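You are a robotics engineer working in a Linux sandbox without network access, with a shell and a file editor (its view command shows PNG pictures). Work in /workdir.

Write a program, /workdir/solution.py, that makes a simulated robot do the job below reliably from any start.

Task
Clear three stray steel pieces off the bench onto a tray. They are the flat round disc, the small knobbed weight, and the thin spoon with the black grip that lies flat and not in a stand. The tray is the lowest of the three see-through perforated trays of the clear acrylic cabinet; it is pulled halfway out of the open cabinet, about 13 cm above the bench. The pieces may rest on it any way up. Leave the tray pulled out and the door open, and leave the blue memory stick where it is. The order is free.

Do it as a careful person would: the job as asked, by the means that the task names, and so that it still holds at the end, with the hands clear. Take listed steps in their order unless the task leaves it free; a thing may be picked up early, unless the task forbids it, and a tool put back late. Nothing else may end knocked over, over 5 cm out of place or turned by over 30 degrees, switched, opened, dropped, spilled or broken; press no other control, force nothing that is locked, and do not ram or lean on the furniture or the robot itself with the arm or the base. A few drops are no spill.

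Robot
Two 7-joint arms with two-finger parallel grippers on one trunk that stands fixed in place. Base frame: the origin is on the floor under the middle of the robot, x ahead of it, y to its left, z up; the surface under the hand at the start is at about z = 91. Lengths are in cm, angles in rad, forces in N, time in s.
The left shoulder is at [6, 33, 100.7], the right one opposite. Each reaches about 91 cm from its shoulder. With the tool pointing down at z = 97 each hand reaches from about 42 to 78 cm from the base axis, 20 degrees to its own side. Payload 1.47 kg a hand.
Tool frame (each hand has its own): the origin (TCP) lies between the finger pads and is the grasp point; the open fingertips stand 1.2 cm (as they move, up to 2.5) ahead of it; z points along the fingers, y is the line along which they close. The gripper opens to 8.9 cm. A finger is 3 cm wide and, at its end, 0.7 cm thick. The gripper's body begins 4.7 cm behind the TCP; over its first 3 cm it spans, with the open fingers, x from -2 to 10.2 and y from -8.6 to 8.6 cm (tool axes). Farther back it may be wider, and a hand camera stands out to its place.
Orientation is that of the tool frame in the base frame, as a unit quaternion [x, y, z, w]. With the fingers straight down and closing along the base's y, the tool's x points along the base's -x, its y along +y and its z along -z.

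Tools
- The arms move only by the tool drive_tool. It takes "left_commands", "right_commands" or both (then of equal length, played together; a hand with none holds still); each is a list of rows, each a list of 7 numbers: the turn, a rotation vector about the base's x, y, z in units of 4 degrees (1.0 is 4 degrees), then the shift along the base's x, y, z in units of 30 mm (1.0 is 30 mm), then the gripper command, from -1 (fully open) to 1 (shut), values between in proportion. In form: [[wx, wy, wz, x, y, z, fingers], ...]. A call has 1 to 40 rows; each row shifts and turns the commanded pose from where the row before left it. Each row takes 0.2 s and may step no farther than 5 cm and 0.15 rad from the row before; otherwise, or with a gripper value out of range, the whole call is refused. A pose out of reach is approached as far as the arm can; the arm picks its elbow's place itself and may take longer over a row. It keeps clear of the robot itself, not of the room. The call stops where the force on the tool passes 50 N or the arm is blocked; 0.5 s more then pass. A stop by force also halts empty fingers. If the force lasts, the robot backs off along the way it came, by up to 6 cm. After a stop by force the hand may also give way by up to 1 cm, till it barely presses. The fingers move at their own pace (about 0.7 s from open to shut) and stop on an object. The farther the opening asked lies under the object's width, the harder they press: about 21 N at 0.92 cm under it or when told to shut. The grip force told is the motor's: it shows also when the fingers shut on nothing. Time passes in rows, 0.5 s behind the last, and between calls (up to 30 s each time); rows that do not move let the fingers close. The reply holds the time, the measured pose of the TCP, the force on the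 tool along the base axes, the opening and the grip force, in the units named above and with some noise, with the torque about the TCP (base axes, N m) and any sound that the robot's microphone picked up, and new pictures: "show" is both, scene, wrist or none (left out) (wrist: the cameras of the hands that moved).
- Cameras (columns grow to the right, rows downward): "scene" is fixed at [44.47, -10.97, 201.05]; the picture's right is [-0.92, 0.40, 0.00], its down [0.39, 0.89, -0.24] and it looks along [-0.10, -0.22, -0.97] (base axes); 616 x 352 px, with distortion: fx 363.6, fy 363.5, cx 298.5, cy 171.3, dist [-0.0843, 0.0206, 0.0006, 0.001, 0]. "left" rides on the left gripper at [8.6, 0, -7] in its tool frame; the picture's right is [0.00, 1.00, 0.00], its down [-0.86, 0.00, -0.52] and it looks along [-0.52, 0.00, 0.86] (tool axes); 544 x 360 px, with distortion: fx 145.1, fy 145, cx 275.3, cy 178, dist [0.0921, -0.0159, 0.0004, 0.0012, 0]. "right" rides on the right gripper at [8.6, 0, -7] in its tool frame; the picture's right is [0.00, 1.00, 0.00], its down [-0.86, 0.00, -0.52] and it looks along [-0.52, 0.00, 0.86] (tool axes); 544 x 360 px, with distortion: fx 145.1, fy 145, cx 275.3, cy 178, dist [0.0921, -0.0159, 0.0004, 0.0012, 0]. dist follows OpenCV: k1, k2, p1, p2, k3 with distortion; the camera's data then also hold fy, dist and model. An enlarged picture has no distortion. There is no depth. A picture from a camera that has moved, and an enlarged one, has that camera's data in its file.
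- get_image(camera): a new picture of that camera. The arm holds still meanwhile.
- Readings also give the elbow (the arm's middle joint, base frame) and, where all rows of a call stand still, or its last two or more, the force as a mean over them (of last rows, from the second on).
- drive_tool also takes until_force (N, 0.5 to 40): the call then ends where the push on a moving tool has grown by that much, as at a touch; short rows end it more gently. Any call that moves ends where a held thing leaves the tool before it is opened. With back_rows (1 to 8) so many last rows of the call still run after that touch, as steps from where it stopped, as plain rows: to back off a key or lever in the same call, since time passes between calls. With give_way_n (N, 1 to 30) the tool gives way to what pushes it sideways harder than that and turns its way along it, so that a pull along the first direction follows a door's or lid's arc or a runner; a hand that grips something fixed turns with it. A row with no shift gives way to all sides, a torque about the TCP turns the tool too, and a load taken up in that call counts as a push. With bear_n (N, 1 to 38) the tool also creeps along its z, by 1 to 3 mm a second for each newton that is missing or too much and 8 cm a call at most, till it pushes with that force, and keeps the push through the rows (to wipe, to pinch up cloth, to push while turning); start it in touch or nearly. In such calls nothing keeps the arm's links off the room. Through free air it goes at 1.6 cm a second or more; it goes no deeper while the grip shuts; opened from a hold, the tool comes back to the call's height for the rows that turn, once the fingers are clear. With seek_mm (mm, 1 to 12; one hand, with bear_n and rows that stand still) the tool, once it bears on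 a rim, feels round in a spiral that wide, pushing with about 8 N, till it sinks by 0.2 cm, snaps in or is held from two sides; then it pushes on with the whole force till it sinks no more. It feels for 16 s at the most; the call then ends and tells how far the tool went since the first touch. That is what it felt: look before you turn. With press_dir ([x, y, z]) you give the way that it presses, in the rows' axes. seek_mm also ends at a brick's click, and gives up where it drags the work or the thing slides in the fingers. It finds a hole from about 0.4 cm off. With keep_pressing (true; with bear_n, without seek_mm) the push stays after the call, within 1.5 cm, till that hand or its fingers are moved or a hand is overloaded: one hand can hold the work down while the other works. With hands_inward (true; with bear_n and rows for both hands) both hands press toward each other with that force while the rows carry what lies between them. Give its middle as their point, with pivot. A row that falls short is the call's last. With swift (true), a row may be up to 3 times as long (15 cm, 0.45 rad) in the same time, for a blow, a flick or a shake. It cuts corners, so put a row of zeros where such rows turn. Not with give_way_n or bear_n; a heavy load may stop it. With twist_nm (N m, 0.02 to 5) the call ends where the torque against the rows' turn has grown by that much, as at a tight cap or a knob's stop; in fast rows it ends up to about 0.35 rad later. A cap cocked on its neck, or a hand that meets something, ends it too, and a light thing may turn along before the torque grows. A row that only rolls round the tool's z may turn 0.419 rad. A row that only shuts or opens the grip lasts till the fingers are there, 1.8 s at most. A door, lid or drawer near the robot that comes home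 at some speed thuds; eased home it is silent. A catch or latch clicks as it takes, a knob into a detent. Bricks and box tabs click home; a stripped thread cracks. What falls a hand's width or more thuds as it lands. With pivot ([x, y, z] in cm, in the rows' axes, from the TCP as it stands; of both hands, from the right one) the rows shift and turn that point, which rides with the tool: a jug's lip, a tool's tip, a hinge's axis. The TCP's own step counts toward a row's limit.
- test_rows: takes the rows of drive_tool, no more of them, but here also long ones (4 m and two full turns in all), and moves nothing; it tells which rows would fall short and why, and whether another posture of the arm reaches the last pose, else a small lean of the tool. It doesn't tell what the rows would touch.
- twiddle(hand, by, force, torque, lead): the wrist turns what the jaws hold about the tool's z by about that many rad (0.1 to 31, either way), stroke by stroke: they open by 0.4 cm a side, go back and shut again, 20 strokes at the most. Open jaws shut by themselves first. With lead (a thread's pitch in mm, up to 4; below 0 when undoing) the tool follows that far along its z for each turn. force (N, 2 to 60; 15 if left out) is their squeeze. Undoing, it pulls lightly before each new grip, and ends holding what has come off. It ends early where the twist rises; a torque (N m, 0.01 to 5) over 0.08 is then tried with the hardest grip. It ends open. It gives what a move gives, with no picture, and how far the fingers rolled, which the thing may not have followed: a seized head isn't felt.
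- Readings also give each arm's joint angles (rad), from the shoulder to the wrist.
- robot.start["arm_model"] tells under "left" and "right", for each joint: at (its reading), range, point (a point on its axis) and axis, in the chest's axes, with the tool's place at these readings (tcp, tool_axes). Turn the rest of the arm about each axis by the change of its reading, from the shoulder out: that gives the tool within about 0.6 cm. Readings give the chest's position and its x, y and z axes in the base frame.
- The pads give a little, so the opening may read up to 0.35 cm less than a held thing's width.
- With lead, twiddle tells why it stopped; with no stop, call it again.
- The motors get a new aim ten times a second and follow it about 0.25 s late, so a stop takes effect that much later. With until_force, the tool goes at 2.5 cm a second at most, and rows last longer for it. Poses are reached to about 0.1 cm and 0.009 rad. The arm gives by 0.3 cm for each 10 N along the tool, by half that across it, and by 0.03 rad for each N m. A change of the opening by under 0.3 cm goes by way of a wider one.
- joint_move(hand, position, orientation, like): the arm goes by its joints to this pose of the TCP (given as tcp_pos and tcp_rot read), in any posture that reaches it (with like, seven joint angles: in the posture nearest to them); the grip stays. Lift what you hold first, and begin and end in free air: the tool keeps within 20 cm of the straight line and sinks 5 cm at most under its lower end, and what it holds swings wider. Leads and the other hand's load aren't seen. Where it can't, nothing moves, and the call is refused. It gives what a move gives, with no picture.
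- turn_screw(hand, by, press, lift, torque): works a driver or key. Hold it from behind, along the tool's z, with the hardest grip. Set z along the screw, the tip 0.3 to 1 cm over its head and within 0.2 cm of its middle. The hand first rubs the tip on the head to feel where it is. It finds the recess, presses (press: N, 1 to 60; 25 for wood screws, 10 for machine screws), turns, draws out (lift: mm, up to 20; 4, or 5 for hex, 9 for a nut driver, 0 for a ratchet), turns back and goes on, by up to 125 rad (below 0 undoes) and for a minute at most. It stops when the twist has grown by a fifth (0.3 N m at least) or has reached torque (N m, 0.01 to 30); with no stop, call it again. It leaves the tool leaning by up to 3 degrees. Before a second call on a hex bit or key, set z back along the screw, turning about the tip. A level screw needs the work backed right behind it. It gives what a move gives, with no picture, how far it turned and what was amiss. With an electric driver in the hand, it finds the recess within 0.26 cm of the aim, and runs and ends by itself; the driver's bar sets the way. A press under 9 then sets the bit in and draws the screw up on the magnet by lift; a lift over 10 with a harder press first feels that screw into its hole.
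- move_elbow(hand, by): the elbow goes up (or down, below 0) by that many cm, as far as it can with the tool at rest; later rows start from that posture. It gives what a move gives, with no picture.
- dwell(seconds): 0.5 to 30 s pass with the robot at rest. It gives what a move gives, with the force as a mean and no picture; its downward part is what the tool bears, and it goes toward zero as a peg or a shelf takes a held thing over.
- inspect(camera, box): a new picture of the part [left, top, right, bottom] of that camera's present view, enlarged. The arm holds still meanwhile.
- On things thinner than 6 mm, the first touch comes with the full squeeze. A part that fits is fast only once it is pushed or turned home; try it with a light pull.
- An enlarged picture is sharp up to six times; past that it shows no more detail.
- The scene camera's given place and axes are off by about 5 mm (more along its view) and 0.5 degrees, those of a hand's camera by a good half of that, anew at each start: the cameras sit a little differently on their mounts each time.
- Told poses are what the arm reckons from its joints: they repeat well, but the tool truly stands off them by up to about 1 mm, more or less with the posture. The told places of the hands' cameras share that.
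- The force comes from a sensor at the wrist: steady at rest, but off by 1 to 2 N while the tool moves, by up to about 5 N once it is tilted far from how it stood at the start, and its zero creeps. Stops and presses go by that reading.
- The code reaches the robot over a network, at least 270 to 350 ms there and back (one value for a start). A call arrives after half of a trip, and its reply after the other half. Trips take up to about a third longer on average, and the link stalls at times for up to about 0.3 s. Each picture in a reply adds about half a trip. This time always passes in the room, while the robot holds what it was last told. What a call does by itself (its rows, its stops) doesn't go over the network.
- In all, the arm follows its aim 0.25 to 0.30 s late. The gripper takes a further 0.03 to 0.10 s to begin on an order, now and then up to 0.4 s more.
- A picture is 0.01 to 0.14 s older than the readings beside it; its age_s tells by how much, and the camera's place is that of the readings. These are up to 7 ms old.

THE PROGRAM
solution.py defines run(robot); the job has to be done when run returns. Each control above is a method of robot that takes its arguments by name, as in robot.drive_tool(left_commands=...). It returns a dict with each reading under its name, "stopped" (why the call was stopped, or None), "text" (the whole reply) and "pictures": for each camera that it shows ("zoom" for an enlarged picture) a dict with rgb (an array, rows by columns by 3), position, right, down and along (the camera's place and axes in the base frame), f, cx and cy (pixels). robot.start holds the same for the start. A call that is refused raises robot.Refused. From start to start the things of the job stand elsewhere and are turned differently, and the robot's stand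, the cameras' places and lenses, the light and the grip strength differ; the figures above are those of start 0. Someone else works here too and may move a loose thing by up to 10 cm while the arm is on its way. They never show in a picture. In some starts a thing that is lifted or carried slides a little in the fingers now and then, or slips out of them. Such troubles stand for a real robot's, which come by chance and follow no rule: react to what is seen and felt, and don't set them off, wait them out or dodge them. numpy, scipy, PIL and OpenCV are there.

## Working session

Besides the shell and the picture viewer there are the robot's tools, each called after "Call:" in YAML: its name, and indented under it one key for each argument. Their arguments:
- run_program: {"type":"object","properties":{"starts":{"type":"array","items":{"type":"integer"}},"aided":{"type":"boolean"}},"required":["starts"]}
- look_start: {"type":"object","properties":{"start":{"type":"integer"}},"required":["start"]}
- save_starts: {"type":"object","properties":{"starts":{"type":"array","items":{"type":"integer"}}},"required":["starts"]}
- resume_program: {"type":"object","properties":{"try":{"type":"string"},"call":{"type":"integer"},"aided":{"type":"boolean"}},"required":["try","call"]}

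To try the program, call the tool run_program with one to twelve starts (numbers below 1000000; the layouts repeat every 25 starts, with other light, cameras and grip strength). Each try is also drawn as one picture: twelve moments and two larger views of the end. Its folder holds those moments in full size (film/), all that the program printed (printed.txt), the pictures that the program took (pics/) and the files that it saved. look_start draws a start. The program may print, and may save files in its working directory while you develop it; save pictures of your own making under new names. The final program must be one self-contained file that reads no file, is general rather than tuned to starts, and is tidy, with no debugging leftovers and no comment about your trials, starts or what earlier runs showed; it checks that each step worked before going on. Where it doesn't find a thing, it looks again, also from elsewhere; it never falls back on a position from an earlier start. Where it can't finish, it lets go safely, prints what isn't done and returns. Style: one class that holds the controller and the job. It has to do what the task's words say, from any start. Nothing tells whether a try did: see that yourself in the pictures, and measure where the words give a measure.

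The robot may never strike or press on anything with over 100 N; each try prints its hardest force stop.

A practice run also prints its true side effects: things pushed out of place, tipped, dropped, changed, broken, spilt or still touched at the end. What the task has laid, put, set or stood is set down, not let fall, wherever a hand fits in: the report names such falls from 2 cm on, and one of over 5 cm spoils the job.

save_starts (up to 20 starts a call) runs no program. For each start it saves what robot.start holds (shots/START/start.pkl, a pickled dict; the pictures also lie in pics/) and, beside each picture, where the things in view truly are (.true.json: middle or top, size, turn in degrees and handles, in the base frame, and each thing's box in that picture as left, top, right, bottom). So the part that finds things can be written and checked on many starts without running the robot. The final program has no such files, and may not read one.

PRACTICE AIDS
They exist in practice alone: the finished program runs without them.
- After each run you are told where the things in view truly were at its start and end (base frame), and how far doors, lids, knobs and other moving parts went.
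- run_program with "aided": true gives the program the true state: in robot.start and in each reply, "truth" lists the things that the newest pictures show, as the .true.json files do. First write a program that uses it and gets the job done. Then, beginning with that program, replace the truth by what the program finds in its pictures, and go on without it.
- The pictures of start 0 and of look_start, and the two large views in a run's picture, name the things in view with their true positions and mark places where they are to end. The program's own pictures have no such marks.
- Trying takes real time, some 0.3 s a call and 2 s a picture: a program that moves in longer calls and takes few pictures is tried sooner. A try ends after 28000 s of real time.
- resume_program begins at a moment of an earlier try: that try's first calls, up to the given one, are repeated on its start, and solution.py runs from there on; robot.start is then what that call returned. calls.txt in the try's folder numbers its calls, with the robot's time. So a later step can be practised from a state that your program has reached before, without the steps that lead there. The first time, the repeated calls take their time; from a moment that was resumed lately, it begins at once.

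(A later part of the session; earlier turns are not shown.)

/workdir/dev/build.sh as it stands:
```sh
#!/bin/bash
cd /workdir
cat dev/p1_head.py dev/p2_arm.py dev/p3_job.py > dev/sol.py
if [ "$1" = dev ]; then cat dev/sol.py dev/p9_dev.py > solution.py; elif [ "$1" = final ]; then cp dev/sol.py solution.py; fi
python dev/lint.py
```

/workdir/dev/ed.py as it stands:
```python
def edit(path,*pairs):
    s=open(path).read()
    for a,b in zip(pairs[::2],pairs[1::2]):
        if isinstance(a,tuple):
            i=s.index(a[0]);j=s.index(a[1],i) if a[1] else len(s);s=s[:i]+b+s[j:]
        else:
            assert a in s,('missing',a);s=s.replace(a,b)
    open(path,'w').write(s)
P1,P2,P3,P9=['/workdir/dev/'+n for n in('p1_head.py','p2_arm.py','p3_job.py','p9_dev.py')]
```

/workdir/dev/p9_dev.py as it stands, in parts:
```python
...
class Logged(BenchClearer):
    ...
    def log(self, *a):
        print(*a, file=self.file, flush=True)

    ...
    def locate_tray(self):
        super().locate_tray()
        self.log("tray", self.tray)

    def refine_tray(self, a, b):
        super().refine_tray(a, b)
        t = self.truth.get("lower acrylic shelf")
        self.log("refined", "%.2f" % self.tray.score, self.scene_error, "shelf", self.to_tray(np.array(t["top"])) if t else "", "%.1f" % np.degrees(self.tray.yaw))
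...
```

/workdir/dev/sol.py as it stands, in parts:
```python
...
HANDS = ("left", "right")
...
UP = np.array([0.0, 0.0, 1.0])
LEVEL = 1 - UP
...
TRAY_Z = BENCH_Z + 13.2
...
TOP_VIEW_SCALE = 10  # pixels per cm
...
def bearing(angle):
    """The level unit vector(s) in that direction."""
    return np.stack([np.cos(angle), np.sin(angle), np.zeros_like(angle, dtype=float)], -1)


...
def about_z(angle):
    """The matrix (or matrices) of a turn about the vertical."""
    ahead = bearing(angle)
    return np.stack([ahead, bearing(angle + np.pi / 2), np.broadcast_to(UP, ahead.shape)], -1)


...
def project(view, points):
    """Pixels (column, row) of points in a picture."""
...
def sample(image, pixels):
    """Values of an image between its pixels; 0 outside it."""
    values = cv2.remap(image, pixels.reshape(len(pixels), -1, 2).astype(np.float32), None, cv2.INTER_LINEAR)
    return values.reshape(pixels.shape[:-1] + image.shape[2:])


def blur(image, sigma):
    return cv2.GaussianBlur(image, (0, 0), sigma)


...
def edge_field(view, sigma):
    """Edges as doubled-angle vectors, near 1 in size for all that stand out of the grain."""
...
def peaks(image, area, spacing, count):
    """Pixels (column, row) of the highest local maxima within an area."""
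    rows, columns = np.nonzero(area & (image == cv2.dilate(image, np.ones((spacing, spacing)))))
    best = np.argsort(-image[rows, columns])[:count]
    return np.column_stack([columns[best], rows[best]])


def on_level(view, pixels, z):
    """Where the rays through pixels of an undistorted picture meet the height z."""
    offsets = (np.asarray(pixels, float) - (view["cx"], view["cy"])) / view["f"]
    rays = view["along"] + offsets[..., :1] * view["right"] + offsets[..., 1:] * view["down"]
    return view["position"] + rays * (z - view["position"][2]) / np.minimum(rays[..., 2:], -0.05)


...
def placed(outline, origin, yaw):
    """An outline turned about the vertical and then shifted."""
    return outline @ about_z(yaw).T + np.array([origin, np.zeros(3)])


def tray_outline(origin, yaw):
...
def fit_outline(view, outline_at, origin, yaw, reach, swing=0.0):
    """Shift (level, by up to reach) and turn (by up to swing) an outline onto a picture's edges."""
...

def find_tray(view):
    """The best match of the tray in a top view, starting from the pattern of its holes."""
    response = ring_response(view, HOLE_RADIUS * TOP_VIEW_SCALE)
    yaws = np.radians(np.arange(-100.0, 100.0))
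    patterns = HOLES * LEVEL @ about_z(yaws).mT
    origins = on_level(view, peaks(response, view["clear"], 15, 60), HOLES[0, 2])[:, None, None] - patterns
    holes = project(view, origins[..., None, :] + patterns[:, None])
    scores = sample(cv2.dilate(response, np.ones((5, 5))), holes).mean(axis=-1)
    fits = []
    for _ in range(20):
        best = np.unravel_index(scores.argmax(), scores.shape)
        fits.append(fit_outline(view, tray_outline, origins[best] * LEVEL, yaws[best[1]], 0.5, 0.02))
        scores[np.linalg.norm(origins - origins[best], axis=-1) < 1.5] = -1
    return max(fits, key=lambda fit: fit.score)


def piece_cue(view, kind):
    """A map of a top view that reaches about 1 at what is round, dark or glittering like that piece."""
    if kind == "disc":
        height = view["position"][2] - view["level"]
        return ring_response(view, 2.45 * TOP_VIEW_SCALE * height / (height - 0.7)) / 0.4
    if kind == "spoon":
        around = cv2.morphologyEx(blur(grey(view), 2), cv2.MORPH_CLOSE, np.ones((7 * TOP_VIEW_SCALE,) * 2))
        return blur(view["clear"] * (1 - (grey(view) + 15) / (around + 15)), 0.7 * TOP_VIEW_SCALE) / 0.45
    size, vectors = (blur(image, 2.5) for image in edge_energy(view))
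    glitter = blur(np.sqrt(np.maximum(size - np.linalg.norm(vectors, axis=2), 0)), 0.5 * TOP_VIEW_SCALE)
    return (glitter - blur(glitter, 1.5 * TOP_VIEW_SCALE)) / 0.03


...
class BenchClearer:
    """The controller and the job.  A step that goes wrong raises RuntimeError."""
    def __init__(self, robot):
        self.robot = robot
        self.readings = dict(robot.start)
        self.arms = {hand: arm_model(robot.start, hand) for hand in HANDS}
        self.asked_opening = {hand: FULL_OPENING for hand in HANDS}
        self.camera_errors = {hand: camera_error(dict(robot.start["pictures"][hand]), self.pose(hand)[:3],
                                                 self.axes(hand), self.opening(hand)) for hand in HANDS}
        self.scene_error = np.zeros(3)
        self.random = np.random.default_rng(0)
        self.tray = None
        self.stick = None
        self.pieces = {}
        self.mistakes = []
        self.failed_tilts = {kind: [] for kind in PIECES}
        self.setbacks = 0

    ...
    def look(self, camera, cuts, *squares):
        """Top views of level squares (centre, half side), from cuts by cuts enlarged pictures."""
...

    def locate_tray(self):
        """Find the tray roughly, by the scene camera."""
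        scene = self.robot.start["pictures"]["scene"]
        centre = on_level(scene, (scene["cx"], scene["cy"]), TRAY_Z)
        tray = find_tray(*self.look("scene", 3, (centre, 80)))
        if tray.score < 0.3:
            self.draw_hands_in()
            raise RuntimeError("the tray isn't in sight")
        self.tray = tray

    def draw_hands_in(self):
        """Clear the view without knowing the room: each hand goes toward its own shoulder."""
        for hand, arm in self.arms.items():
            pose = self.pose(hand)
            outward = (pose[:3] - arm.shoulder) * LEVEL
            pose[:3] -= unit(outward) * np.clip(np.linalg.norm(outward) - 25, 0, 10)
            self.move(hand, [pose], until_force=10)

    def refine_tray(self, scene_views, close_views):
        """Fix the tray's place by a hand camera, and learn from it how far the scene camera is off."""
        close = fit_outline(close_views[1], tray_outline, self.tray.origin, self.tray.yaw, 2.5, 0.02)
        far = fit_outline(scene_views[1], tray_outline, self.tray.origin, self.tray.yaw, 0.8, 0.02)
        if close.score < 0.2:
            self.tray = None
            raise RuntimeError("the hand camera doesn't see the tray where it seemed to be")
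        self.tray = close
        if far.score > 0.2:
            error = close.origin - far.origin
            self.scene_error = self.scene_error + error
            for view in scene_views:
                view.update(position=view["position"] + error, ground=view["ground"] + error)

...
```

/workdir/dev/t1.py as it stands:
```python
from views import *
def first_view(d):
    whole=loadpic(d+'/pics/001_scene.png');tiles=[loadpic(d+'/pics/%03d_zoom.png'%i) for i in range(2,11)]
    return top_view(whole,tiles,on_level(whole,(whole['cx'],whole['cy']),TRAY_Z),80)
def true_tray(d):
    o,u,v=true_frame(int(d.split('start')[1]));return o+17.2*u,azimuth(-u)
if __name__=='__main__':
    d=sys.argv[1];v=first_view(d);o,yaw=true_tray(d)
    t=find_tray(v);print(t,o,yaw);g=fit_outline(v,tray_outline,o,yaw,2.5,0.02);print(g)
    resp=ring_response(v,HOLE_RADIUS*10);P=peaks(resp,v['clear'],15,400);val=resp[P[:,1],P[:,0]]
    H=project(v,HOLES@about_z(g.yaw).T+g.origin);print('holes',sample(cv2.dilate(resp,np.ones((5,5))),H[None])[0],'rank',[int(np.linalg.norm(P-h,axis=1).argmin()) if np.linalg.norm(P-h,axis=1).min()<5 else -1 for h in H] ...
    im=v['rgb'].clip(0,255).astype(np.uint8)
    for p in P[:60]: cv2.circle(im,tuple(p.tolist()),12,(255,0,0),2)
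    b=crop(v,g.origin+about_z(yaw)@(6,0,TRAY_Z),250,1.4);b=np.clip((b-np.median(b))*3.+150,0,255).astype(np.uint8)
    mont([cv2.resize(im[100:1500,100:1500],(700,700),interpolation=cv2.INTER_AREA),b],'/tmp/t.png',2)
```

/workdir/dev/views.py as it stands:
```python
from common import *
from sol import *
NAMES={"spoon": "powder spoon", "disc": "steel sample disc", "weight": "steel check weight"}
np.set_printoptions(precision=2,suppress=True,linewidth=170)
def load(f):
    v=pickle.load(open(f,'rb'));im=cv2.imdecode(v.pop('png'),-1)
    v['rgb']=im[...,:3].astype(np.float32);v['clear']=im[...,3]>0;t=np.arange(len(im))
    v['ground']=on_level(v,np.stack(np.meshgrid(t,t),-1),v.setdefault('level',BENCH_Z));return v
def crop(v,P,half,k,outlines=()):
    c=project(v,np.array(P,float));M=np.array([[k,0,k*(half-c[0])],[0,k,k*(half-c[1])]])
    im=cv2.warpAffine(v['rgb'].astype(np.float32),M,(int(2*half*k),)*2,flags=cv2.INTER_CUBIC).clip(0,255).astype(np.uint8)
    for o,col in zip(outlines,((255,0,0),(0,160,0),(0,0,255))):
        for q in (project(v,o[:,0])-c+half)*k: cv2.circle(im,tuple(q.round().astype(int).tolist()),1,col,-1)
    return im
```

View /tmp/t.png

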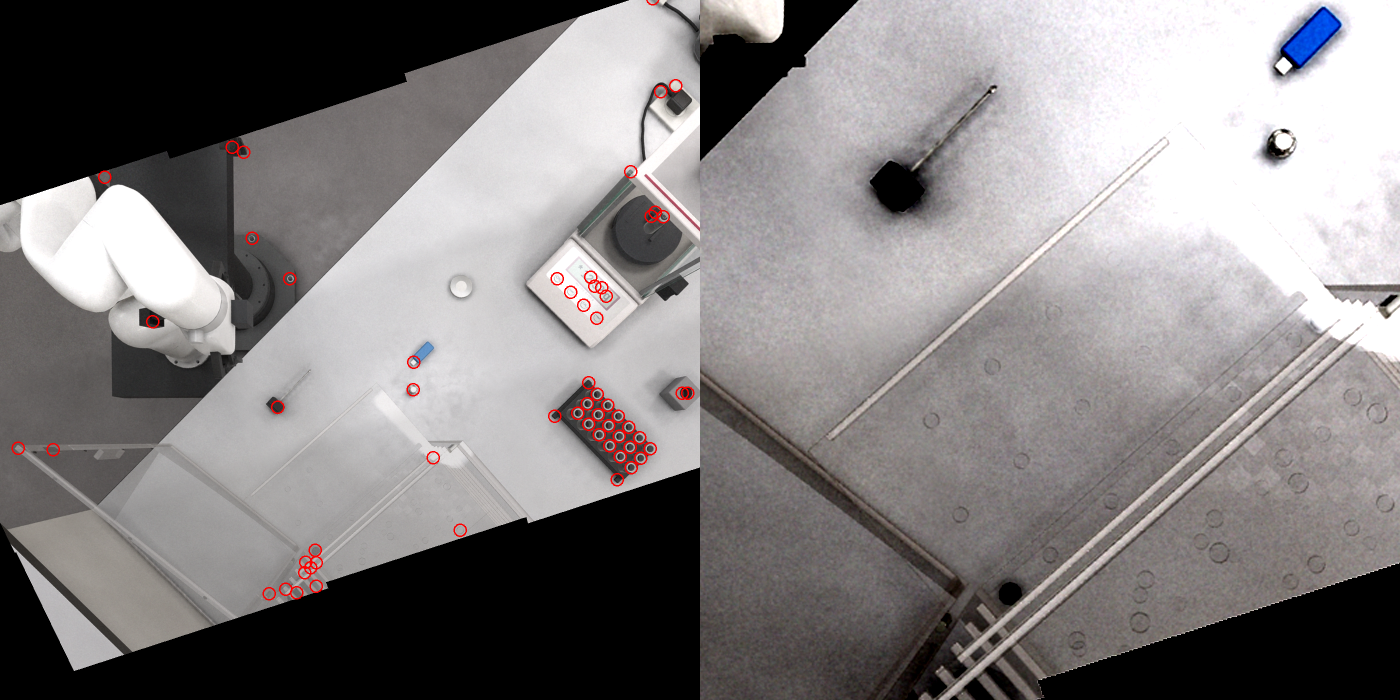

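```bash
cd /workdir; export OMP_NUM_THREADS=1 OPENBLAS_NUM_THREADS=1; cat > /tmp/e.py <<'EOF'
import sys; sys.path.insert(0,'/workdir/dev')
from ed import *
edit(P1,
('def find_tray(view):','def piece_cue('),
'''def find_tray(view):
    """The best match of the tray anywhere in a top view."""
    ground, margin = view["ground"][::5, ::5] * LEVEL, 7 * TOP_VIEW_SCALE
    outline, yaws = tray_outline(np.zeros(3), 0.0), np.radians(np.arange(-99, 100, 1.5))
    fields = {z: sample(edge_field(view, 2.5), project(view, ground + z * UP)) for z in set(outline[:, 0, 2])}
    fields = {z: np.pad(np.moveaxis(field - blur(field, 3), 2, 0), ((0, 0), (margin, margin), (margin, margin)))
              for z, field in fields.items()}
    scores = np.zeros((len(yaws), *ground.shape[:2]), np.float32)
    for score, yaw in zip(scores, yaws):
        for point, (x, y, _) in placed(outline, np.zeros(3), yaw):
            column, row = margin + np.rint(point[:2] * (1, -1) * TOP_VIEW_SCALE / 5).astype(int)
            for part, share in zip(fields[point[2]], (y * y - x * x, -2 * x * y)):
                score += float(share) * part[row:row + len(ground), column:column + len(ground)]
    turns = yaws[scores.argmax(axis=0)]
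    fits = [fit_outline(view, tray_outline, ground[row, column], turns[row, column], 1.0, 0.02)
            for column, row in peaks(scores.max(axis=0), True, 5, 20)]
    return max(fits, key=lambda fit: fit.score)


''')
EOF
python /tmp/e.py; dev/build.sh; cat > dev/t2.py <<'EOF'
from t1 import *
import sol,time
fits=[];F=sol.fit_outline
def spy(*a):
    r=F(*a);fits.append(r);return r
sol.fit_outline=spy
ds={int(d.split('start')[1]):d for d in sorted(glob.glob('runs/01[12389]_*')+glob.glob('runs/02[1-9]_*'))}
for s in (map(int,sys.argv[1:]) if sys.argv[1:] else sorted(ds)):
    d=ds[s];v=first_view(d);o,yaw=true_tray(d);fits.clear();t=time.time();b=find_tray(v);t=time.time()-t
    g=F(v,tray_outline,o,yaw,2.0,0.02);ok=[np.linalg.norm(f.origin-g.origin)<0.5 for f in fits]
    far=[f.score for f in fits if np.linalg.norm(f.origin-g.origin)>2]
    print(s,'rank',ok.index(True) if any(ok) else -1,'best %.2f true %.2f other %.2f err %.1f %.1fs'%(b.score,g.score,max(far),np.linalg.norm(b.origin-o),t),flush=True)
EOF
python dev/t2.py 203 2 125 131
```

```text
long lines 0
203 rank -1 best 0.22 true 0.44 other 0.22 err 24.5 7.8s
2 rank 2 best 0.52 true 0.53 other 0.36 err 1.1 7.7s
125 rank -1 best 0.25 true 0.66 other 0.25 err 40.6 7.0s
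131 rank 0 best 0.67 true 0.67 other 0.38 err 1.0 7.0s
```

```bash
cd /workdir; export OMP_NUM_THREADS=1 OPENBLAS_NUM_THREADS=1; cat > /tmp/e.py <<'EOF'
import sys; sys.path.insert(0,'/workdir/dev')
from ed import *
edit(P1,
('def find_tray(view):','def piece_cue('),
'''def find_tray(view):
    """The best match of the tray anywhere in a top view: its outline is tried at every turn, all over a grid."""
    stride, margin = 5, 70
    grid = view["ground"][::stride, ::stride] * LEVEL
    outline, yaws = tray_outline(np.zeros(3), 0.0), np.radians(np.arange(-99, 100, 1.5))
    fields = {}
    for z in set(outline[:, 0, 2]):
        field = sample(edge_field(view, stride / 2), project(view, grid + z * UP))
        fields[z] = [np.pad(part - blur(part, 3), margin) for part in cv2.split(field)]
    scores = np.zeros((len(yaws), *grid.shape[:2]), np.float32)
    for score, yaw in zip(scores, yaws):
        for point, (x, y, _) in placed(outline, np.zeros(3), yaw) * (1, -1, 1):
            column, row = margin + np.rint(point[:2] * TOP_VIEW_SCALE / stride).astype(int)
            for part, share in zip(fields[point[2]], (y * y - x * x, -2 * x * y)):
                score += float(share) * part[row:row + len(grid), column:column + len(grid)]
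    fits = [fit_outline(view, tray_outline, grid[row, column], yaws[scores[:, row, column].argmax()], 1.0, 0.02)
            for column, row in peaks(scores.max(axis=0), True, 5, 20)]
    return max(fits, key=lambda fit: fit.score)


''')
EOF
python /tmp/e.py; dev/build.sh; python dev/t2.py 203 2 125 131 115
```

```text
long lines 0
203 rank 0 best 0.43 true 0.44 other 0.33 err 0.7 7.5s
2 rank 0 best 0.52 true 0.53 other 0.36 err 1.1 7.3s
125 rank 0 best 0.66 true 0.66 other 0.37 err 0.5 7.4s
131 rank 0 best 0.67 true 0.67 other 0.38 err 1.0 7.0s
115 rank 0 best 0.64 true 0.64 other 0.37 err 0.8 7.2s
```

```bash
cd /workdir; export OMP_NUM_THREADS=1 OPENBLAS_NUM_THREADS=1; python dev/t2.py > /tmp/t2.txt; wc -l /tmp/t2.txt; sort -k5 -n /tmp/t2.txt | head -8; grep -v "rank 0" /tmp/t2.txt; sort -k9 -n /tmp/t2.txt | tail -3;  sort -k11 -n /tmp/t2.txt | tail -4
```

```text
Still running in the background as job /tmp/bash_jobs.1000/99ebd4f5274a (pid 8215).
```

```bash
cat /tmp/bash_jobs.1000/99ebd4f5274a/stdout /tmp/bash_jobs.1000/99ebd4f5274a/stderr
```

```text
76 /tmp/t2.txt
203 rank 0 best 0.43 true 0.44 other 0.33 err 0.7 8.1s
107 rank 0 best 0.44 true 0.44 other 0.30 err 0.5 7.7s
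18 rank 0 best 0.44 true 0.44 other 0.38 err 0.8 7.3s
0 rank 0 best 0.46 true 0.46 other 0.38 err 0.2 7.4s
2 rank 0 best 0.52 true 0.53 other 0.36 err 1.1 6.9s
101 rank 0 best 0.55 true 0.55 other 0.38 err 0.6 6.9s
104 rank 0 best 0.55 true 0.55 other 0.35 err 0.6 7.8s
204 rank 0 best 0.55 true 0.55 other 0.33 err 0.9 8.0s
10 rank 0 best 0.62 true 0.62 other 0.45 err 1.5 7.2s
34 rank 0 best 0.71 true 0.71 other 0.46 err 1.0 7.7s
102 rank 0 best 0.79 true 0.79 other 0.52 err 0.6 7.7s
200 rank 0 best 0.70 true 0.70 other 0.39 err 1.6 7.3s
4 rank 0 best 0.61 true 0.61 other 0.36 err 1.7 7.3s
111 rank 0 best 0.64 true 0.65 other 0.37 err 1.9 7.2s
46 rank 0 best 0.55 true 0.55 other 0.34 err 2.0 7.7s
```

```bash
cd /workdir; export OMP_NUM_THREADS=1 OPENBLAS_NUM_THREADS=1; cat > /tmp/e.py <<'EOF'
import sys; sys.path.insert(0,'/workdir/dev')
from ed import *
edit(P3,
('    def locate_tray(self):','    def draw_hands_in('),
'''    def locate_tray(self):
        """Find the tray roughly: by the scene camera, and by the hands' cameras too while it isn't clearly seen."""
        scene = self.robot.start["pictures"]["scene"]
        centre, fits = on_level(scene, (scene["cx"], scene["cy"]), TRAY_Z), []
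        for camera in ("scene", *HANDS):
            fits.append(find_tray(*self.look(camera, 3, (centre, 80))))
            if fits[-1].score > 0.5:
                break
        tray = max(fits, key=lambda fit: fit.score)
        if tray.score < 0.3:
            self.draw_hands_in()
            raise RuntimeError("the tray isn't in sight")
        self.tray = tray

''')
edit(P9,
'''        self.log("tray", self.tray)
''',
'''        self.log("tray", self.tray)
        for h in HANDS:
            f = find_tray(*self.look(h, 3, (np.r_[self.tray.origin[:2], TRAY_Z], 80)))
            self.log("handtray", h, "%.2f" % f.score, (f.origin - self.tray.origin)[:2], "%.2f" % (f.yaw - self.tray.yaw))
''')
EOF
python /tmp/e.py; dev/build.sh dev; cat > dev/t3.py <<'EOF'
from t1 import *
import sol
fits=[];F=sol.fit_outline
def spy(*a):
    r=F(*a);fits.append(r);return r
sol.fit_outline=spy
for d in ['runs/012_start18','runs/019_start107','runs/019_start102','runs/018_start34','runs/023_start125','runs/023_start128','runs/023_start131','runs/018_start40']:
    v=first_view(d);fits.clear();b=find_tray(v);c=load(d+'/view02b.pkl')
    print(d[5:],' | '.join('%.2f %s %d -> %.2f'%(f.score,((f.origin-b.origin)@about_z(b.yaw))[:2].round(),np.degrees(f.yaw-b.yaw),F(c,tray_outline,f.origin,f.yaw,2.5,0.02).score) for f in sorted(fits,key=lambda f:-f.score)[:4]))
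EOF
python dev/t3.py
```

```text
long lines 0
012_start18 0.44 [0. 0.] 0 -> 0.66 | 0.38 [19. -3.] 0 -> 0.11 | 0.36 [19.  0.] 0 -> 0.14 | 0.35 [-43. -31.] 61 -> 0.01
019_start107 0.44 [0. 0.] 0 -> 0.60 | 0.30 [-21. -22.] 4 -> 0.02 | 0.29 [ -2. -39.] 94 -> 0.04 | 0.28 [19.  3.] 0 -> 0.19
019_start102 0.79 [0. 0.] 0 -> 0.56 | 0.52 [13. -0.] 0 -> 0.38 | 0.44 [30.  1.] 0 -> 0.20 | 0.40 [30. -2.] 0 -> 0.21
018_start34 0.71 [0. 0.] 0 -> 0.57 | 0.46 [40. -3.] 0 -> 0.03 | 0.44 [13. -0.] 0 -> 0.40 | 0.36 [23. -0.] 0 -> 0.23
023_start125 0.66 [0. 0.] 0 -> 0.61 | 0.37 [29. -2.] 0 -> 0.19 | 0.37 [31. -1.] 0 -> 0.19 | 0.35 [23.  1.] 0 -> 0.23
023_start128 0.65 [0. 0.] 0 -> 0.69 | 0.31 [ -1. -39.] 93 -> 0.06 | 0.31 [-0. -6.] 0 -> 0.33 | 0.30 [-20. -23.] 4 -> 0.02
023_start131 0.67 [0. 0.] 0 -> 0.63 | 0.38 [24. -1.] 0 -> 0.13 | 0.34 [34.  1.] 0 -> 0.21 | 0.34 [11.  2.] 0 -> 0.29
018_start40 0.69 [0. 0.] 0 -> 0.63 | 0.38 [29. -4.] 0 -> 0.09 | 0.36 [29.  0.] 0 -> 0.12 | 0.36 [24. -4.] 0 -> 0.08
```

```bash
cd /workdir; export OMP_NUM_THREADS=1 OPENBLAS_NUM_THREADS=1; cat > /tmp/e.py <<'EOF'
import sys; sys.path.insert(0,'/workdir/dev')
from ed import *
edit(P3,
('        close = fit_outline(close_views[1]','            self.tray = None'),
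'''        guesses = (fit_outline(close_views[1], tray_outline, self.tray.origin, self.tray.yaw, 2.5, 0.02),
                   find_tray(close_views[1]))
        pairs = [(fit, fit_outline(scene_views[1], tray_outline, fit.origin, fit.yaw, 2.5, 0.02)) for fit in guesses]
        close, far = max(pairs, key=lambda pair: pair[0].score + pair[1].score)
        if close.score < 0.25:
''')
EOF
python /tmp/e.py; dev/build.sh dev; cat > dev/t4.py <<'EOF'
from t1 import *
import time
B=BenchClearer.__new__(BenchClearer)
for d in ['runs/012_start18','runs/019_start107','runs/019_start102','runs/018_start34','runs/018_start46','runs/019_start111']+sorted(glob.glob('runs/023_*'))[:6]:
    out=[]
    for off in (0,13):
        c,s=load(d+'/view02b.pkl'),load(d+'/view03b.pkl');t=c['tray'];old=fit_outline(c,tray_outline,t.origin,t.yaw,2.5,.02);oldfar=fit_outline(s,tray_outline,t.origin,t.yaw,.8,.02)
        B.tray=Record(origin=t.origin+off*bearing(t.yaw),yaw=t.yaw);B.scene_error=np.zeros(3);t0=time.time();B.refine_tray([dict(s),s],[c,c])
        out.append('%.2f d%.2f e%.2f %.1fs'%(B.tray.score,np.linalg.norm(B.tray.origin-old.origin),np.linalg.norm(B.scene_error-old.origin+oldfar.origin),time.time()-t0))
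    print(d[5:],*out,sep=' | ')
EOF
python dev/t4.py
```

```text
long lines 0
012_start18 | 0.66 d0.01 e0.01 3.5s | 0.66 d0.01 e0.01 3.1s
019_start107 | 0.60 d0.02 e0.04 3.1s | 0.60 d0.02 e0.04 3.1s
019_start102 | 0.56 d0.00 e0.03 3.5s | 0.56 d0.03 e0.03 3.3s
018_start34 | 0.58 d0.00 e0.02 3.1s | 0.58 d0.18 e0.20 3.1s
018_start46 | 0.58 d0.00 e0.06 2.8s | 0.58 d0.01 e0.01 2.7s
019_start111 | 0.65 d0.00 e0.00 3.2s | 0.65 d0.04 e0.05 3.4s
023_start125 | 0.61 d0.02 e0.04 4.3s | 0.61 d0.02 e0.04 3.6s
023_start127 | 0.61 d0.04 e0.07 3.1s | 0.61 d0.04 e0.07 3.0s
023_start128 | 0.69 d0.03 e0.02 3.4s | 0.69 d0.03 e0.02 3.3s
023_start131 | 0.63 d0.00 e0.02 3.2s | 0.62 d0.03 e0.02 3.0s
023_start134 | 0.64 d0.02 e0.05 3.4s | 0.64 d0.02 e0.05 3.3s
023_start142 | 0.61 d0.04 e0.04 2.6s | 0.61 d0.04 e0.04 2.6s
```

Call:
run_program:
  starts: [203,212,213,214,215,216,217,218,219,220,221,222]
  aided: true

```text
start 203: the program ran to its end; ended at 379 s after 184 calls; force stops 0; side effects: none; picture: runs/025_start203/film.png
truly, at the start (base frame, cm): powder spoon middle [35.3, -46.7, 92.4], turned 46.0 degrees; lower acrylic shelf top [52.2, -71.2, 104.2], turned -139.0 degrees; steel sample disc middle [73.3, -23.9, 91.4], turned -179.0 degrees; steel check weight middle [62.2, -47.1, 93.0], turned 1.0 degrees; acrylic cabinet door middle [22.3, -70.3, 116.3], turned to 100.0 degrees (shut 0.0, open 100.0); lower acrylic tray middle [51.7, -70.6, 103.9], slid to 17.0 (shut 0.0, open 17.0)
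truly, at the end (base frame, cm): powder spoon middle [58.9, -59.1, 105.6], turned -71.0 degrees; lower acrylic shelf top [52.2, -71.2, 104.2], turned -139.0 degrees; steel sample disc middle [48.0, -61.8, 104.6], turned 132.0 degrees; steel check weight middle [41.2, -64.9, 106.2], turned -14.0 degrees
truly, parts that move: acrylic cabinet door turns from 0 (shut) to 100 (open) degrees: 100 at the start, 100 to 100 on the way, 100 at the end; lower acrylic tray slides from 0 (shut) to 170 (open) mm: 170 at the start, 170 to 170 on the way, 170 at the end; top acrylic tray slides from 0 (shut) to 170 (open) mm: 0 at the start, 0 to 0 on the way, 0 at the end; middle acrylic tray slides from 0 (shut) to 170 (open) mm: 0 at the start, 0 to 0 on the way, 0 at the end; balance power key slides from 0 (shut) to 2 (open) mm: -0 at the start, -0 to -0 on the way, -0 at the end; balance tare key slides from 0 (shut) to 2 (open) mm: -0 at the start, -0 to -0 on the way, -0 at the end; balance calibrate key slides from 0 (shut) to 2 (open) mm: -0 at the start, -0 to -0 on the way, -0 at the end; balance print key slides from 0 (shut) to 2 (open) mm: -0 at the start, -0 to -0 on the way, -0 at the end
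Looking again: the fingers missed the weight
All three pieces are on the tray.

start 212: the program ran to its end; ended at 269 s after 128 calls; force stops 0; side effects: none; picture: runs/025_start212/film.png
truly, at the start (base frame, cm): powder spoon middle [53.0, -8.0, 92.4], turned 91.0 degrees; lower acrylic shelf top [82.2, -13.4, 104.2], turned -94.0 degrees; steel sample disc middle [46.3, 36.1, 91.4], turned -8.0 degrees; steel check weight middle [59.5, 19.6, 93.0], turned -101.0 degrees; acrylic cabinet door middle [60.5, -33.9, 116.3], turned to 100.0 degrees (shut 0.0, open 100.0)
truly, at the end (base frame, cm): powder spoon middle [74.9, -2.5, 105.6], turned -173.0 degrees; lower acrylic shelf top [82.2, -13.4, 104.2], turned -94.0 degrees; steel sample disc middle [74.9, -10.0, 104.6], turned 3.0 degrees; steel check weight middle [70.1, -17.2, 106.2], turned 165.0 degrees; acrylic cabinet door middle [60.5, -33.9, 116.3], turned to 100.0 degrees (shut 0.0, open 100.0)
truly, parts that move: acrylic cabinet door turns from 0 (shut) to 100 (open) degrees: 100 at the start, 100 to 100 on the way, 100 at the end; lower acrylic tray slides from 0 (shut) to 170 (open) mm: 170 at the start, 170 to 170 on the way, 170 at the end; top acrylic tray slides from 0 (shut) to 170 (open) mm: 0 at the start, 0 to 0 on the way, 0 at the end; middle acrylic tray slides from 0 (shut) to 170 (open) mm: 0 at the start, 0 to 0 on the way, 0 at the end; balance power key slides from 0 (shut) to 2 (open) mm: -0 at the start, -0 to -0 on the way, -0 at the end; balance tare key slides from 0 (shut) to 2 (open) mm: -0 at the start, -0 to -0 on the way, -0 at the end; green water tap turns from 0 (shut) to 180 (open) degrees: 0 at the start, 0 to 0 on the way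, 0 at the end; balance front door slides from 0 (shut) to 160 (open) mm: 0 at the start, 0 to 0 on the way, 0 at the end
All three pieces are on the tray.

start 213: the program ran to its end; ended at 259 s after 126 calls; force stops 0; side effects: none; picture: runs/025_start213/film.png
truly, at the start (base frame, cm): powder spoon middle [58.0, -8.0, 92.4], turned 91.0 degrees; lower acrylic shelf top [87.2, -13.4, 104.2], turned -94.0 degrees; steel sample disc middle [59.2, 21.8, 91.4], turned -88.0 degrees; steel check weight middle [49.5, -2.5, 93.0], turned 146.0 degrees; acrylic cabinet door middle [65.5, -33.9, 116.3], turned to 100.0 degrees (shut 0.0, open 100.0)
truly, at the end (base frame, cm): powder spoon middle [80.2, -1.3, 105.6], turned 176.0 degrees; lower acrylic shelf top [87.2, -13.4, 104.2], turned -94.0 degrees; steel sample disc middle [78.0, -7.2, 104.6], turned -152.0 degrees; steel check weight middle [74.9, -16.9, 106.2], turned 97.0 degrees; acrylic cabinet door middle [65.5, -33.9, 116.3], turned to 100.0 degrees (shut 0.0, open 100.0)
truly, parts that move: acrylic cabinet door turns from 0 (shut) to 100 (open) degrees: 100 at the start, 100 to 100 on the way, 100 at the end; lower acrylic tray slides from 0 (shut) to 170 (open) mm: 170 at the start, 170 to 170 on the way, 170 at the end; middle acrylic tray slides from 0 (shut) to 170 (open) mm: 0 at the start, 0 to 0 on the way, 0 at the end; top acrylic tray slides from 0 (shut) to 170 (open) mm: 0 at the start, 0 to 0 on the way, 0 at the end; balance power key slides from 0 (shut) to 2 (open) mm: -0 at the start, -0 to -0 on the way, -0 at the end; balance tare key slides from 0 (shut) to 2 (open) mm: -0 at the start, -0 to -0 on the way, -0 at the end; balance calibrate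 key slides from 0 (shut) to 2 (open) mm: -0 at the start, -0 to -0 on the way, -0 at the end
All three pieces are on the tray.

start 214: the program ran to its end; ended at 265 s after 137 calls; force stops 0; side effects: none; picture: runs/025_start214/film.png
truly, at the start (base frame, cm): powder spoon middle [43.0, -18.0, 92.4], turned 91.0 degrees; lower acrylic shelf top [72.2, -23.4, 104.2], turned -94.0 degrees; steel sample disc middle [67.7, 1.0, 91.4], turned 4.0 degrees; steel check weight middle [54.3, -19.9, 93.0], turned 91.0 degrees; blue memory stick middle [58.0, 7.8, 91.5], turned -90.0 degrees; acrylic cabinet door middle [50.5, -43.9, 116.3], turned to 100.0 degrees (shut 0.0, open 100.0)
truly, at the end (base frame, cm): powder spoon middle [64.9, -12.1, 105.6], turned -173.0 degrees; lower acrylic shelf top [72.2, -23.4, 104.2], turned -94.0 degrees; steel sample disc middle [62.7, -19.5, 104.6], turned 1.0 degrees; steel check weight middle [62.3, -27.1, 106.2], turned 88.0 degrees; acrylic cabinet door middle [50.5, -43.9, 116.3], turned to 100.0 degrees (shut 0.0, open 100.0)
truly, parts that move: acrylic cabinet door turns from 0 (shut) to 100 (open) degrees: 100 at the start, 100 to 100 on the way, 100 at the end; balance front door slides from 0 (shut) to 160 (open) mm: 0 at the start, 0 to 0 on the way, 0 at the end; balance power key slides from 0 (shut) to 2 (open) mm: -0 at the start, -0 to -0 on the way, -0 at the end; balance tare key slides from 0 (shut) to 2 (open) mm: -0 at the start, -0 to -0 on the way, -0 at the end; lower acrylic tray slides from 0 (shut) to 170 (open) mm: 170 at the start, 170 to 170 on the way, 170 at the end; top acrylic tray slides from 0 (shut) to 170 (open) mm: 0 at the start, 0 to 0 on the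 way, 0 at the end; middle acrylic tray slides from 0 (shut) to 170 (open) mm: 0 at the start, 0 to 0 on the way, 0 at the end; balance calibrate key slides from 0 (shut) to 2 (open) mm: -0 at the start, -0 to -0 on the way, -0 at the end
All three pieces are on the tray.

start 215: the program ran to its end; ended at 378 s after 189 calls; force stops 0; side effects: none; picture: runs/025_start215/film.png
truly, at the start (base frame, cm): powder spoon middle [71.4, 3.5, 92.4], turned 136.0 degrees; lower acrylic shelf top [95.9, 20.4, 104.2], turned -49.0 degrees; steel sample disc middle [70.3, 41.9, 91.4], turned 44.0 degrees; steel check weight middle [73.1, 27.0, 93.0], turned -29.0 degrees
truly, at the end (base frame, cm): powder spoon middle [81.9, 24.1, 105.6], turned -138.0 degrees; lower acrylic shelf top [95.9, 20.4, 104.2], turned -49.0 degrees; steel sample disc middle [84.9, 15.2, 104.6], turned 25.0 degrees; steel check weight middle [87.9, 11.5, 106.2], turned -31.0 degrees; balance front door middle [33.4, 71.6, 109.9], slid to 0.0 (shut 0.0, open 16.0); balance power key middle [48.2, 61.7, 95.9], slid to -0.0 (shut 0.0, open 0.2)
truly, parts that move: balance front door slides from 0 (shut) to 160 (open) mm: 0 at the start, 0 to 0 on the way, 0 at the end; balance power key slides from 0 (shut) to 2 (open) mm: -0 at the start, -0 to -0 on the way, -0 at the end; balance tare key slides from 0 (shut) to 2 (open) mm: -0 at the start, -0 to -0 on the way, -0 at the end; acrylic cabinet door turns from 0 (shut) to 100 (open) degrees: 100 at the start, 100 to 100 on the way, 100 at the end; lower acrylic tray slides from 0 (shut) to 170 (open) mm: 170 at the start, 170 to 170 on the way, 170 at the end; middle acrylic tray slides from 0 (shut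) to 170 (open) mm: 0 at the start, 0 to 0 on the way, 0 at the end; top acrylic tray slides from 0 (shut) to 170 (open) mm: 0 at the start, 0 to 0 on the way, 0 at the end; balance calibrate key slides from 0 (shut) to 2 (open) mm: -0 at the start, -0 to -0 on the way, -0 at the end
Looking again: the fingers missed the disc
Looking again: stopped in row 21 (left hand): the held thing left the tool; the commanded pose is now the measured one
All three pieces are on the tray.

start 216: the program did not end by itself; ended at 5 s after 10 calls; force stops 0; side effects: none; picture: runs/025_start216/film.png
truly, at the start (base frame, cm): powder spoon middle [58.0, 2.0, 92.4], turned 91.0 degrees; lower acrylic shelf top [87.2, -3.4, 104.2], turned -94.0 degrees; steel sample disc middle [66.1, 18.2, 91.4], turned 46.0 degrees; steel check weight middle [51.3, 10.7, 93.0], turned -110.0 degrees; acrylic cabinet door middle [65.5, -23.9, 116.3], turned to 100.0 degrees (shut 0.0, open 100.0)
truly, at the end (base frame, cm): powder spoon middle [58.0, 2.0, 92.4], turned 91.0 degrees; lower acrylic shelf top [87.2, -3.4, 104.2], turned -94.0 degrees; steel sample disc middle [66.1, 18.2, 91.4], turned 46.0 degrees; steel check weight middle [51.3, 10.7, 93.0], turned -110.0 degrees; acrylic cabinet door middle [65.5, -23.9, 116.3], turned to 100.0 degrees (shut 0.0, open 100.0)
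truly, parts that move: acrylic cabinet door turns from 0 (shut) to 100 (open) degrees: 100 at the start, 100 to 100 on the way, 100 at the end

start 217: the program ran to its end; ended at 388 s after 165 calls; force stops 0; side effects: none; picture: runs/025_start217/film.png
truly, at the start (base frame, cm): powder spoon middle [38.9, -36.1, 92.4], turned 46.0 degrees; lower acrylic shelf top [55.8, -60.6, 104.2], turned -139.0 degrees; steel sample disc middle [71.6, 2.4, 91.4], turned 136.0 degrees; steel check weight middle [60.0, -3.9, 93.0], turned -130.0 degrees; acrylic cabinet door middle [25.9, -59.7, 116.3], turned to 100.0 degrees (shut 0.0, open 100.0); lower acrylic tray middle [55.2, -60.0, 103.9], slid to 17.0 (shut 0.0, open 17.0); top acrylic tray middle [66.4, -72.8, 127.9], slid to 0.0 (shut 0.0, open 17.0); middle acrylic tray middle [66.4, -72.8, 116.1], slid to 0.0 (shut 0.0, open 17.0); black dust blower middle [41.5, -80.8, 98.0], turned -135.0 degrees
truly, at the end (base frame, cm): powder spoon middle [61.1, -46.9, 105.6], turned -73.0 degrees; lower acrylic shelf top [55.8, -60.6, 104.2], turned -139.0 degrees; steel sample disc middle [52.0, -51.6, 104.6], turned 132.0 degrees; steel check weight middle [44.7, -54.8, 106.2], turned 148.0 degrees; acrylic cabinet door middle [25.9, -59.7, 116.3], turned to 100.0 degrees (shut 0.0, open 100.0); lower acrylic tray middle [55.2, -60.0, 103.9], slid to 17.0 (shut 0.0, open 17.0)
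truly, parts that move: acrylic cabinet door turns from 0 (shut) to 100 (open) degrees: 100 at the start, 100 to 100 on the way, 100 at the end; lower acrylic tray slides from 0 (shut) to 170 (open) mm: 170 at the start, 170 to 170 on the way, 170 at the end; top acrylic tray slides from 0 (shut) to 170 (open) mm: 0 at the start, 0 to 0 on the way, 0 at the end; middle acrylic tray slides from 0 (shut) to 170 (open) mm: 0 at the start, 0 to 0 on the way, 0 at the end; balance power key slides from 0 (shut) to 2 (open) mm: -0 at the start, -0 to -0 on the way, -0 at the end; balance tare key slides from 0 (shut) to 2 (open) mm: -0 at the start, -0 to -0 on the way, -0 at the end; balance front door slides from 0 (shut) to 160 (open) mm: 0 at the start, 0 to 0 on the way, 0 at the end; balance calibrate key slides from 0 (shut) to 2 (open) mm: -0 at the start, -0 to -0 on the way, -0 at the end
Looking again: the fingers missed the weight
All three pieces are on the tray.

start 218: the program ran to its end; ended at 266 s after 130 calls; force stops 0; side effects: none; picture: runs/025_start218/film.png
truly, at the start (base frame, cm): powder spoon middle [38.0, -13.0, 92.4], turned 91.0 degrees; lower acrylic shelf top [67.2, -18.4, 104.2], turned -94.0 degrees; steel sample disc middle [29.0, 22.2, 91.4], turned -176.0 degrees; steel check weight middle [60.8, 3.4, 93.0], turned 83.0 degrees; acrylic cabinet door middle [45.5, -38.9, 116.3], turned to 100.0 degrees (shut 0.0, open 100.0); lower acrylic tray middle [66.4, -18.4, 103.9], slid to 17.0 (shut 0.0, open 17.0); blue memory stick middle [53.0, 12.8, 91.5], turned -90.0 degrees
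truly, at the end (base frame, cm): powder spoon middle [60.0, -6.2, 105.6], turned 176.0 degrees; lower acrylic shelf top [67.2, -18.4, 104.2], turned -94.0 degrees; steel sample disc middle [57.8, -14.7, 104.6], turned -105.0 degrees; steel check weight middle [59.4, -22.3, 106.2], turned 78.0 degrees; acrylic cabinet door middle [45.5, -38.9, 116.3], turned to 100.0 degrees (shut 0.0, open 100.0)
truly, parts that move: acrylic cabinet door turns from 0 (shut) to 100 (open) degrees: 100 at the start, 100 to 100 on the way, 100 at the end; lower acrylic tray slides from 0 (shut) to 170 (open) mm: 170 at the start, 170 to 170 on the way, 170 at the end; top acrylic tray slides from 0 (shut) to 170 (open) mm: 0 at the start, 0 to 0 on the way, 0 at the end; middle acrylic tray slides from 0 (shut) to 170 (open) mm: 0 at the start, 0 to 0 on the way, 0 at the end; balance power key slides from 0 (shut) to 2 (open) mm: -0 at the start, -0 to -0 on the way, -0 at the end; balance tare key slides from 0 (shut) to 2 (open) mm: -0 at the start, -0 to -0 on the way, -0 at the end; balance front door slides from 0 (shut) to 160 (open) mm: 0 at the start, 0 to 0 on the way, 0 at the end; balance calibrate key slides from 0 (shut) to 2 (open) mm: -0 at the start, -0 to -0 on the way, -0 at the end
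All three pieces are on the tray.

start 219: the program ran to its end; ended at 1813 s after 949 calls; force stops 0; side effects: sample disc was dropped, not set down; steel sample disc was let fall 92 cm into its place; picture: runs/025_start219/film.png
truly, at the start (base frame, cm): powder spoon middle [58.0, -3.0, 92.4], turned 91.0 degrees; lower acrylic shelf top [87.2, -8.4, 104.2], turned -94.0 degrees; steel sample disc middle [50.2, 5.1, 91.4], turned 84.0 degrees; steel check weight middle [71.0, 31.2, 93.0], turned -114.0 degrees; acrylic cabinet door middle [65.5, -28.9, 116.3], turned to 100.0 degrees (shut 0.0, open 100.0)
truly, at the end (base frame, cm): powder spoon middle [78.5, 5.3, 110.4], turned -4.0 degrees; lower acrylic shelf top [87.2, -8.4, 104.2], turned -94.0 degrees; steel sample disc middle [13.5, 11.5, 5.0], turned -163.0 degrees; steel check weight middle [75.1, -11.8, 106.2], turned -136.0 degrees; acrylic cabinet door middle [65.5, -28.9, 116.3], turned to 100.0 degrees (shut 0.0, open 100.0)
truly, parts that move: acrylic cabinet door turns from 0 (shut) to 100 (open) degrees: 100 at the start, 100 to 100 on the way, 100 at the end; lower acrylic tray slides from 0 (shut) to 170 (open) mm: 170 at the start, 170 to 170 on the way, 170 at the end; top acrylic tray slides from 0 (shut) to 170 (open) mm: 0 at the start, 0 to 0 on the way, 0 at the end; middle acrylic tray slides from 0 (shut) to 170 (open) mm: 0 at the start, 0 to 0 on the way, 0 at the end; balance power key slides from 0 (shut) to 2 (open) mm: -0 at the start, -0 to -0 on the way, -0 at the end; balance tare key slides from 0 (shut) to 2 (open) mm: -0 at the start, -0 to -0 on the way, -0 at the end; balance calibrate key slides from 0 (shut) to 2 (open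) mm: -0 at the start, -0 to -0 on the way, -0 at the end; balance print key slides from 0 (shut) to 2 (open) mm: -0 at the start, -0 to -0 on the way, -0 at the end
Looking again: the fingers missed the weight
Looking again: stopped in row 21 (left hand): the held thing left the tool; the commanded pose is now the measured one
Looking again: stopped in row 21 (left hand): the held thing left the tool; the commanded pose is now the measured one
Looking again: no way to take the disc or the spoon
Looking again: no way to take the disc
Looking again: the disc isn't where it seemed to be
Looking again: the disc isn't where it seemed to be
Looking again: the disc isn't where it seemed to be
Looking again: the disc isn't where it seemed to be
Looking again: the disc isn't where it seemed to be
Looking again: the disc isn't where it seemed to be
Looking again: the disc isn't where it seemed to be
Looking again: the disc isn't where it seemed to be
Not done: not seen on the tray: disc.

start 220: the program ran to its end; ended at 270 s after 125 calls; force stops 0; side effects: none; picture: runs/025_start220/film.png
truly, at the start (base frame, cm): powder spoon middle [58.0, -3.0, 92.4], turned 91.0 degrees; lower acrylic shelf top [87.2, -8.4, 104.2], turned -94.0 degrees; steel sample disc middle [47.8, 22.0, 91.4], turned -57.0 degrees; steel check weight middle [72.6, 13.8, 93.0], turned -84.0 degrees; acrylic cabinet door middle [65.5, -28.9, 116.3], turned to 100.0 degrees (shut 0.0, open 100.0)
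truly, at the end (base frame, cm): powder spoon middle [79.8, 2.5, 105.6], turned -173.0 degrees; lower acrylic shelf top [87.2, -8.4, 104.2], turned -94.0 degrees; steel sample disc middle [78.0, -4.8, 104.6], turned -42.0 degrees; steel check weight middle [75.4, -12.1, 106.2], turned -103.0 degrees; acrylic cabinet door middle [65.5, -28.9, 116.3], turned to 100.0 degrees (shut 0.0, open 100.0)
truly, parts that move: acrylic cabinet door turns from 0 (shut) to 100 (open) degrees: 100 at the start, 100 to 100 on the way, 100 at the end; lower acrylic tray slides from 0 (shut) to 170 (open) mm: 170 at the start, 170 to 170 on the way, 170 at the end; top acrylic tray slides from 0 (shut) to 170 (open) mm: 0 at the start, 0 to 0 on the way, 0 at the end; middle acrylic tray slides from 0 (shut) to 170 (open) mm: 0 at the start, 0 to 0 on the way, 0 at the end; balance power key slides from 0 (shut) to 2 (open) mm: -0 at the start, -0 to -0 on the way, -0 at the end; balance tare key slides from 0 (shut) to 2 (open) mm: -0 at the start, -0 to -0 on the way, -0 at the end; balance calibrate key slides from 0 (shut) to 2 (open) mm: -0 at the start, -0 to -0 on the way, -0 at the end; green water tap turns from 0 (shut) to 180 (open) degrees: 0 at the start, 0 to 0 on the way, 0 at the end
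All three pieces are on the tray.

start 221: the program ran to its end; ended at 355 s after 169 calls; force stops 0; side effects: none; picture: runs/025_start221/film.png
truly, at the start (base frame, cm): powder spoon middle [38.9, -36.1, 92.4], turned 46.0 degrees; lower acrylic shelf top [55.8, -60.6, 104.2], turned -139.0 degrees; steel sample disc middle [79.3, -27.2, 91.4], turned 175.0 degrees; steel check weight middle [56.4, -42.3, 93.0], turned 137.0 degrees; acrylic cabinet door middle [25.9, -59.7, 116.3], turned to 100.0 degrees (shut 0.0, open 100.0); lower acrylic tray middle [55.2, -60.0, 103.9], slid to 17.0 (shut 0.0, open 17.0)
truly, at the end (base frame, cm): powder spoon middle [61.0, -47.0, 105.6], turned -73.0 degrees; lower acrylic shelf top [55.8, -60.6, 104.2], turned -139.0 degrees; steel sample disc middle [51.8, -51.1, 104.6], turned -159.0 degrees; steel check weight middle [47.4, -57.7, 106.2], turned 77.0 degrees; acrylic cabinet door middle [25.9, -59.7, 116.3], turned to 100.0 degrees (shut 0.0, open 100.0); lower acrylic tray middle [55.2, -60.0, 103.9], slid to 17.0 (shut 0.0, open 17.0)
truly, parts that move: acrylic cabinet door turns from 0 (shut) to 100 (open) degrees: 100 at the start, 100 to 100 on the way, 100 at the end; lower acrylic tray slides from 0 (shut) to 170 (open) mm: 170 at the start, 170 to 170 on the way, 170 at the end; middle acrylic tray slides from 0 (shut) to 170 (open) mm: 0 at the start, 0 to 0 on the way, 0 at the end; top acrylic tray slides from 0 (shut) to 170 (open) mm: 0 at the start, 0 to 0 on the way, 0 at the end; balance power key slides from 0 (shut) to 2 (open) mm: -0 at the start, -0 to -0 on the way, -0 at the end; balance tare key slides from 0 (shut) to 2 (open) mm: -0 at the start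, -0 to -0 on the way, -0 at the end; balance calibrate key slides from 0 (shut) to 2 (open) mm: -0 at the start, -0 to -0 on the way, -0 at the end; balance print key slides from 0 (shut) to 2 (open) mm: -0 at the start, -0 to -0 on the way, -0 at the end
Looking again: stopped in row 21 (right hand): the held thing left the tool; the commanded pose is now the measured one
All three pieces are on the tray.

start 222: the program ran to its end; ended at 303 s after 146 calls; force stops 0; side effects: none; picture: runs/025_start222/film.png
truly, at the start (base frame, cm): powder spoon middle [58.0, -3.0, 92.4], turned 91.0 degrees; lower acrylic shelf top [87.2, -8.4, 104.2], turned -94.0 degrees; steel sample disc middle [51.3, 20.7, 91.4], turned 28.0 degrees; steel check weight middle [66.9, -4.8, 93.0], turned -151.0 degrees; acrylic cabinet door middle [65.5, -28.9, 116.3], turned to 100.0 degrees (shut 0.0, open 100.0)
truly, at the end (base frame, cm): powder spoon middle [80.1, 2.5, 105.6], turned -174.0 degrees; lower acrylic shelf top [87.2, -8.4, 104.2], turned -94.0 degrees; steel sample disc middle [78.0, -5.1, 104.6], turned 24.0 degrees; steel check weight middle [75.5, -12.4, 106.2], turned -153.0 degrees; acrylic cabinet door middle [65.5, -28.9, 116.3], turned to 100.0 degrees (shut 0.0, open 100.0)
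truly, parts that move: acrylic cabinet door turns from 0 (shut) to 100 (open) degrees: 100 at the start, 100 to 100 on the way, 100 at the end; lower acrylic tray slides from 0 (shut) to 170 (open) mm: 170 at the start, 170 to 170 on the way, 170 at the end; middle acrylic tray slides from 0 (shut) to 170 (open) mm: 0 at the start, 0 to 0 on the way, 0 at the end; top acrylic tray slides from 0 (shut) to 170 (open) mm: 0 at the start, 0 to 0 on the way, 0 at the end
All three pieces are on the tray.
```

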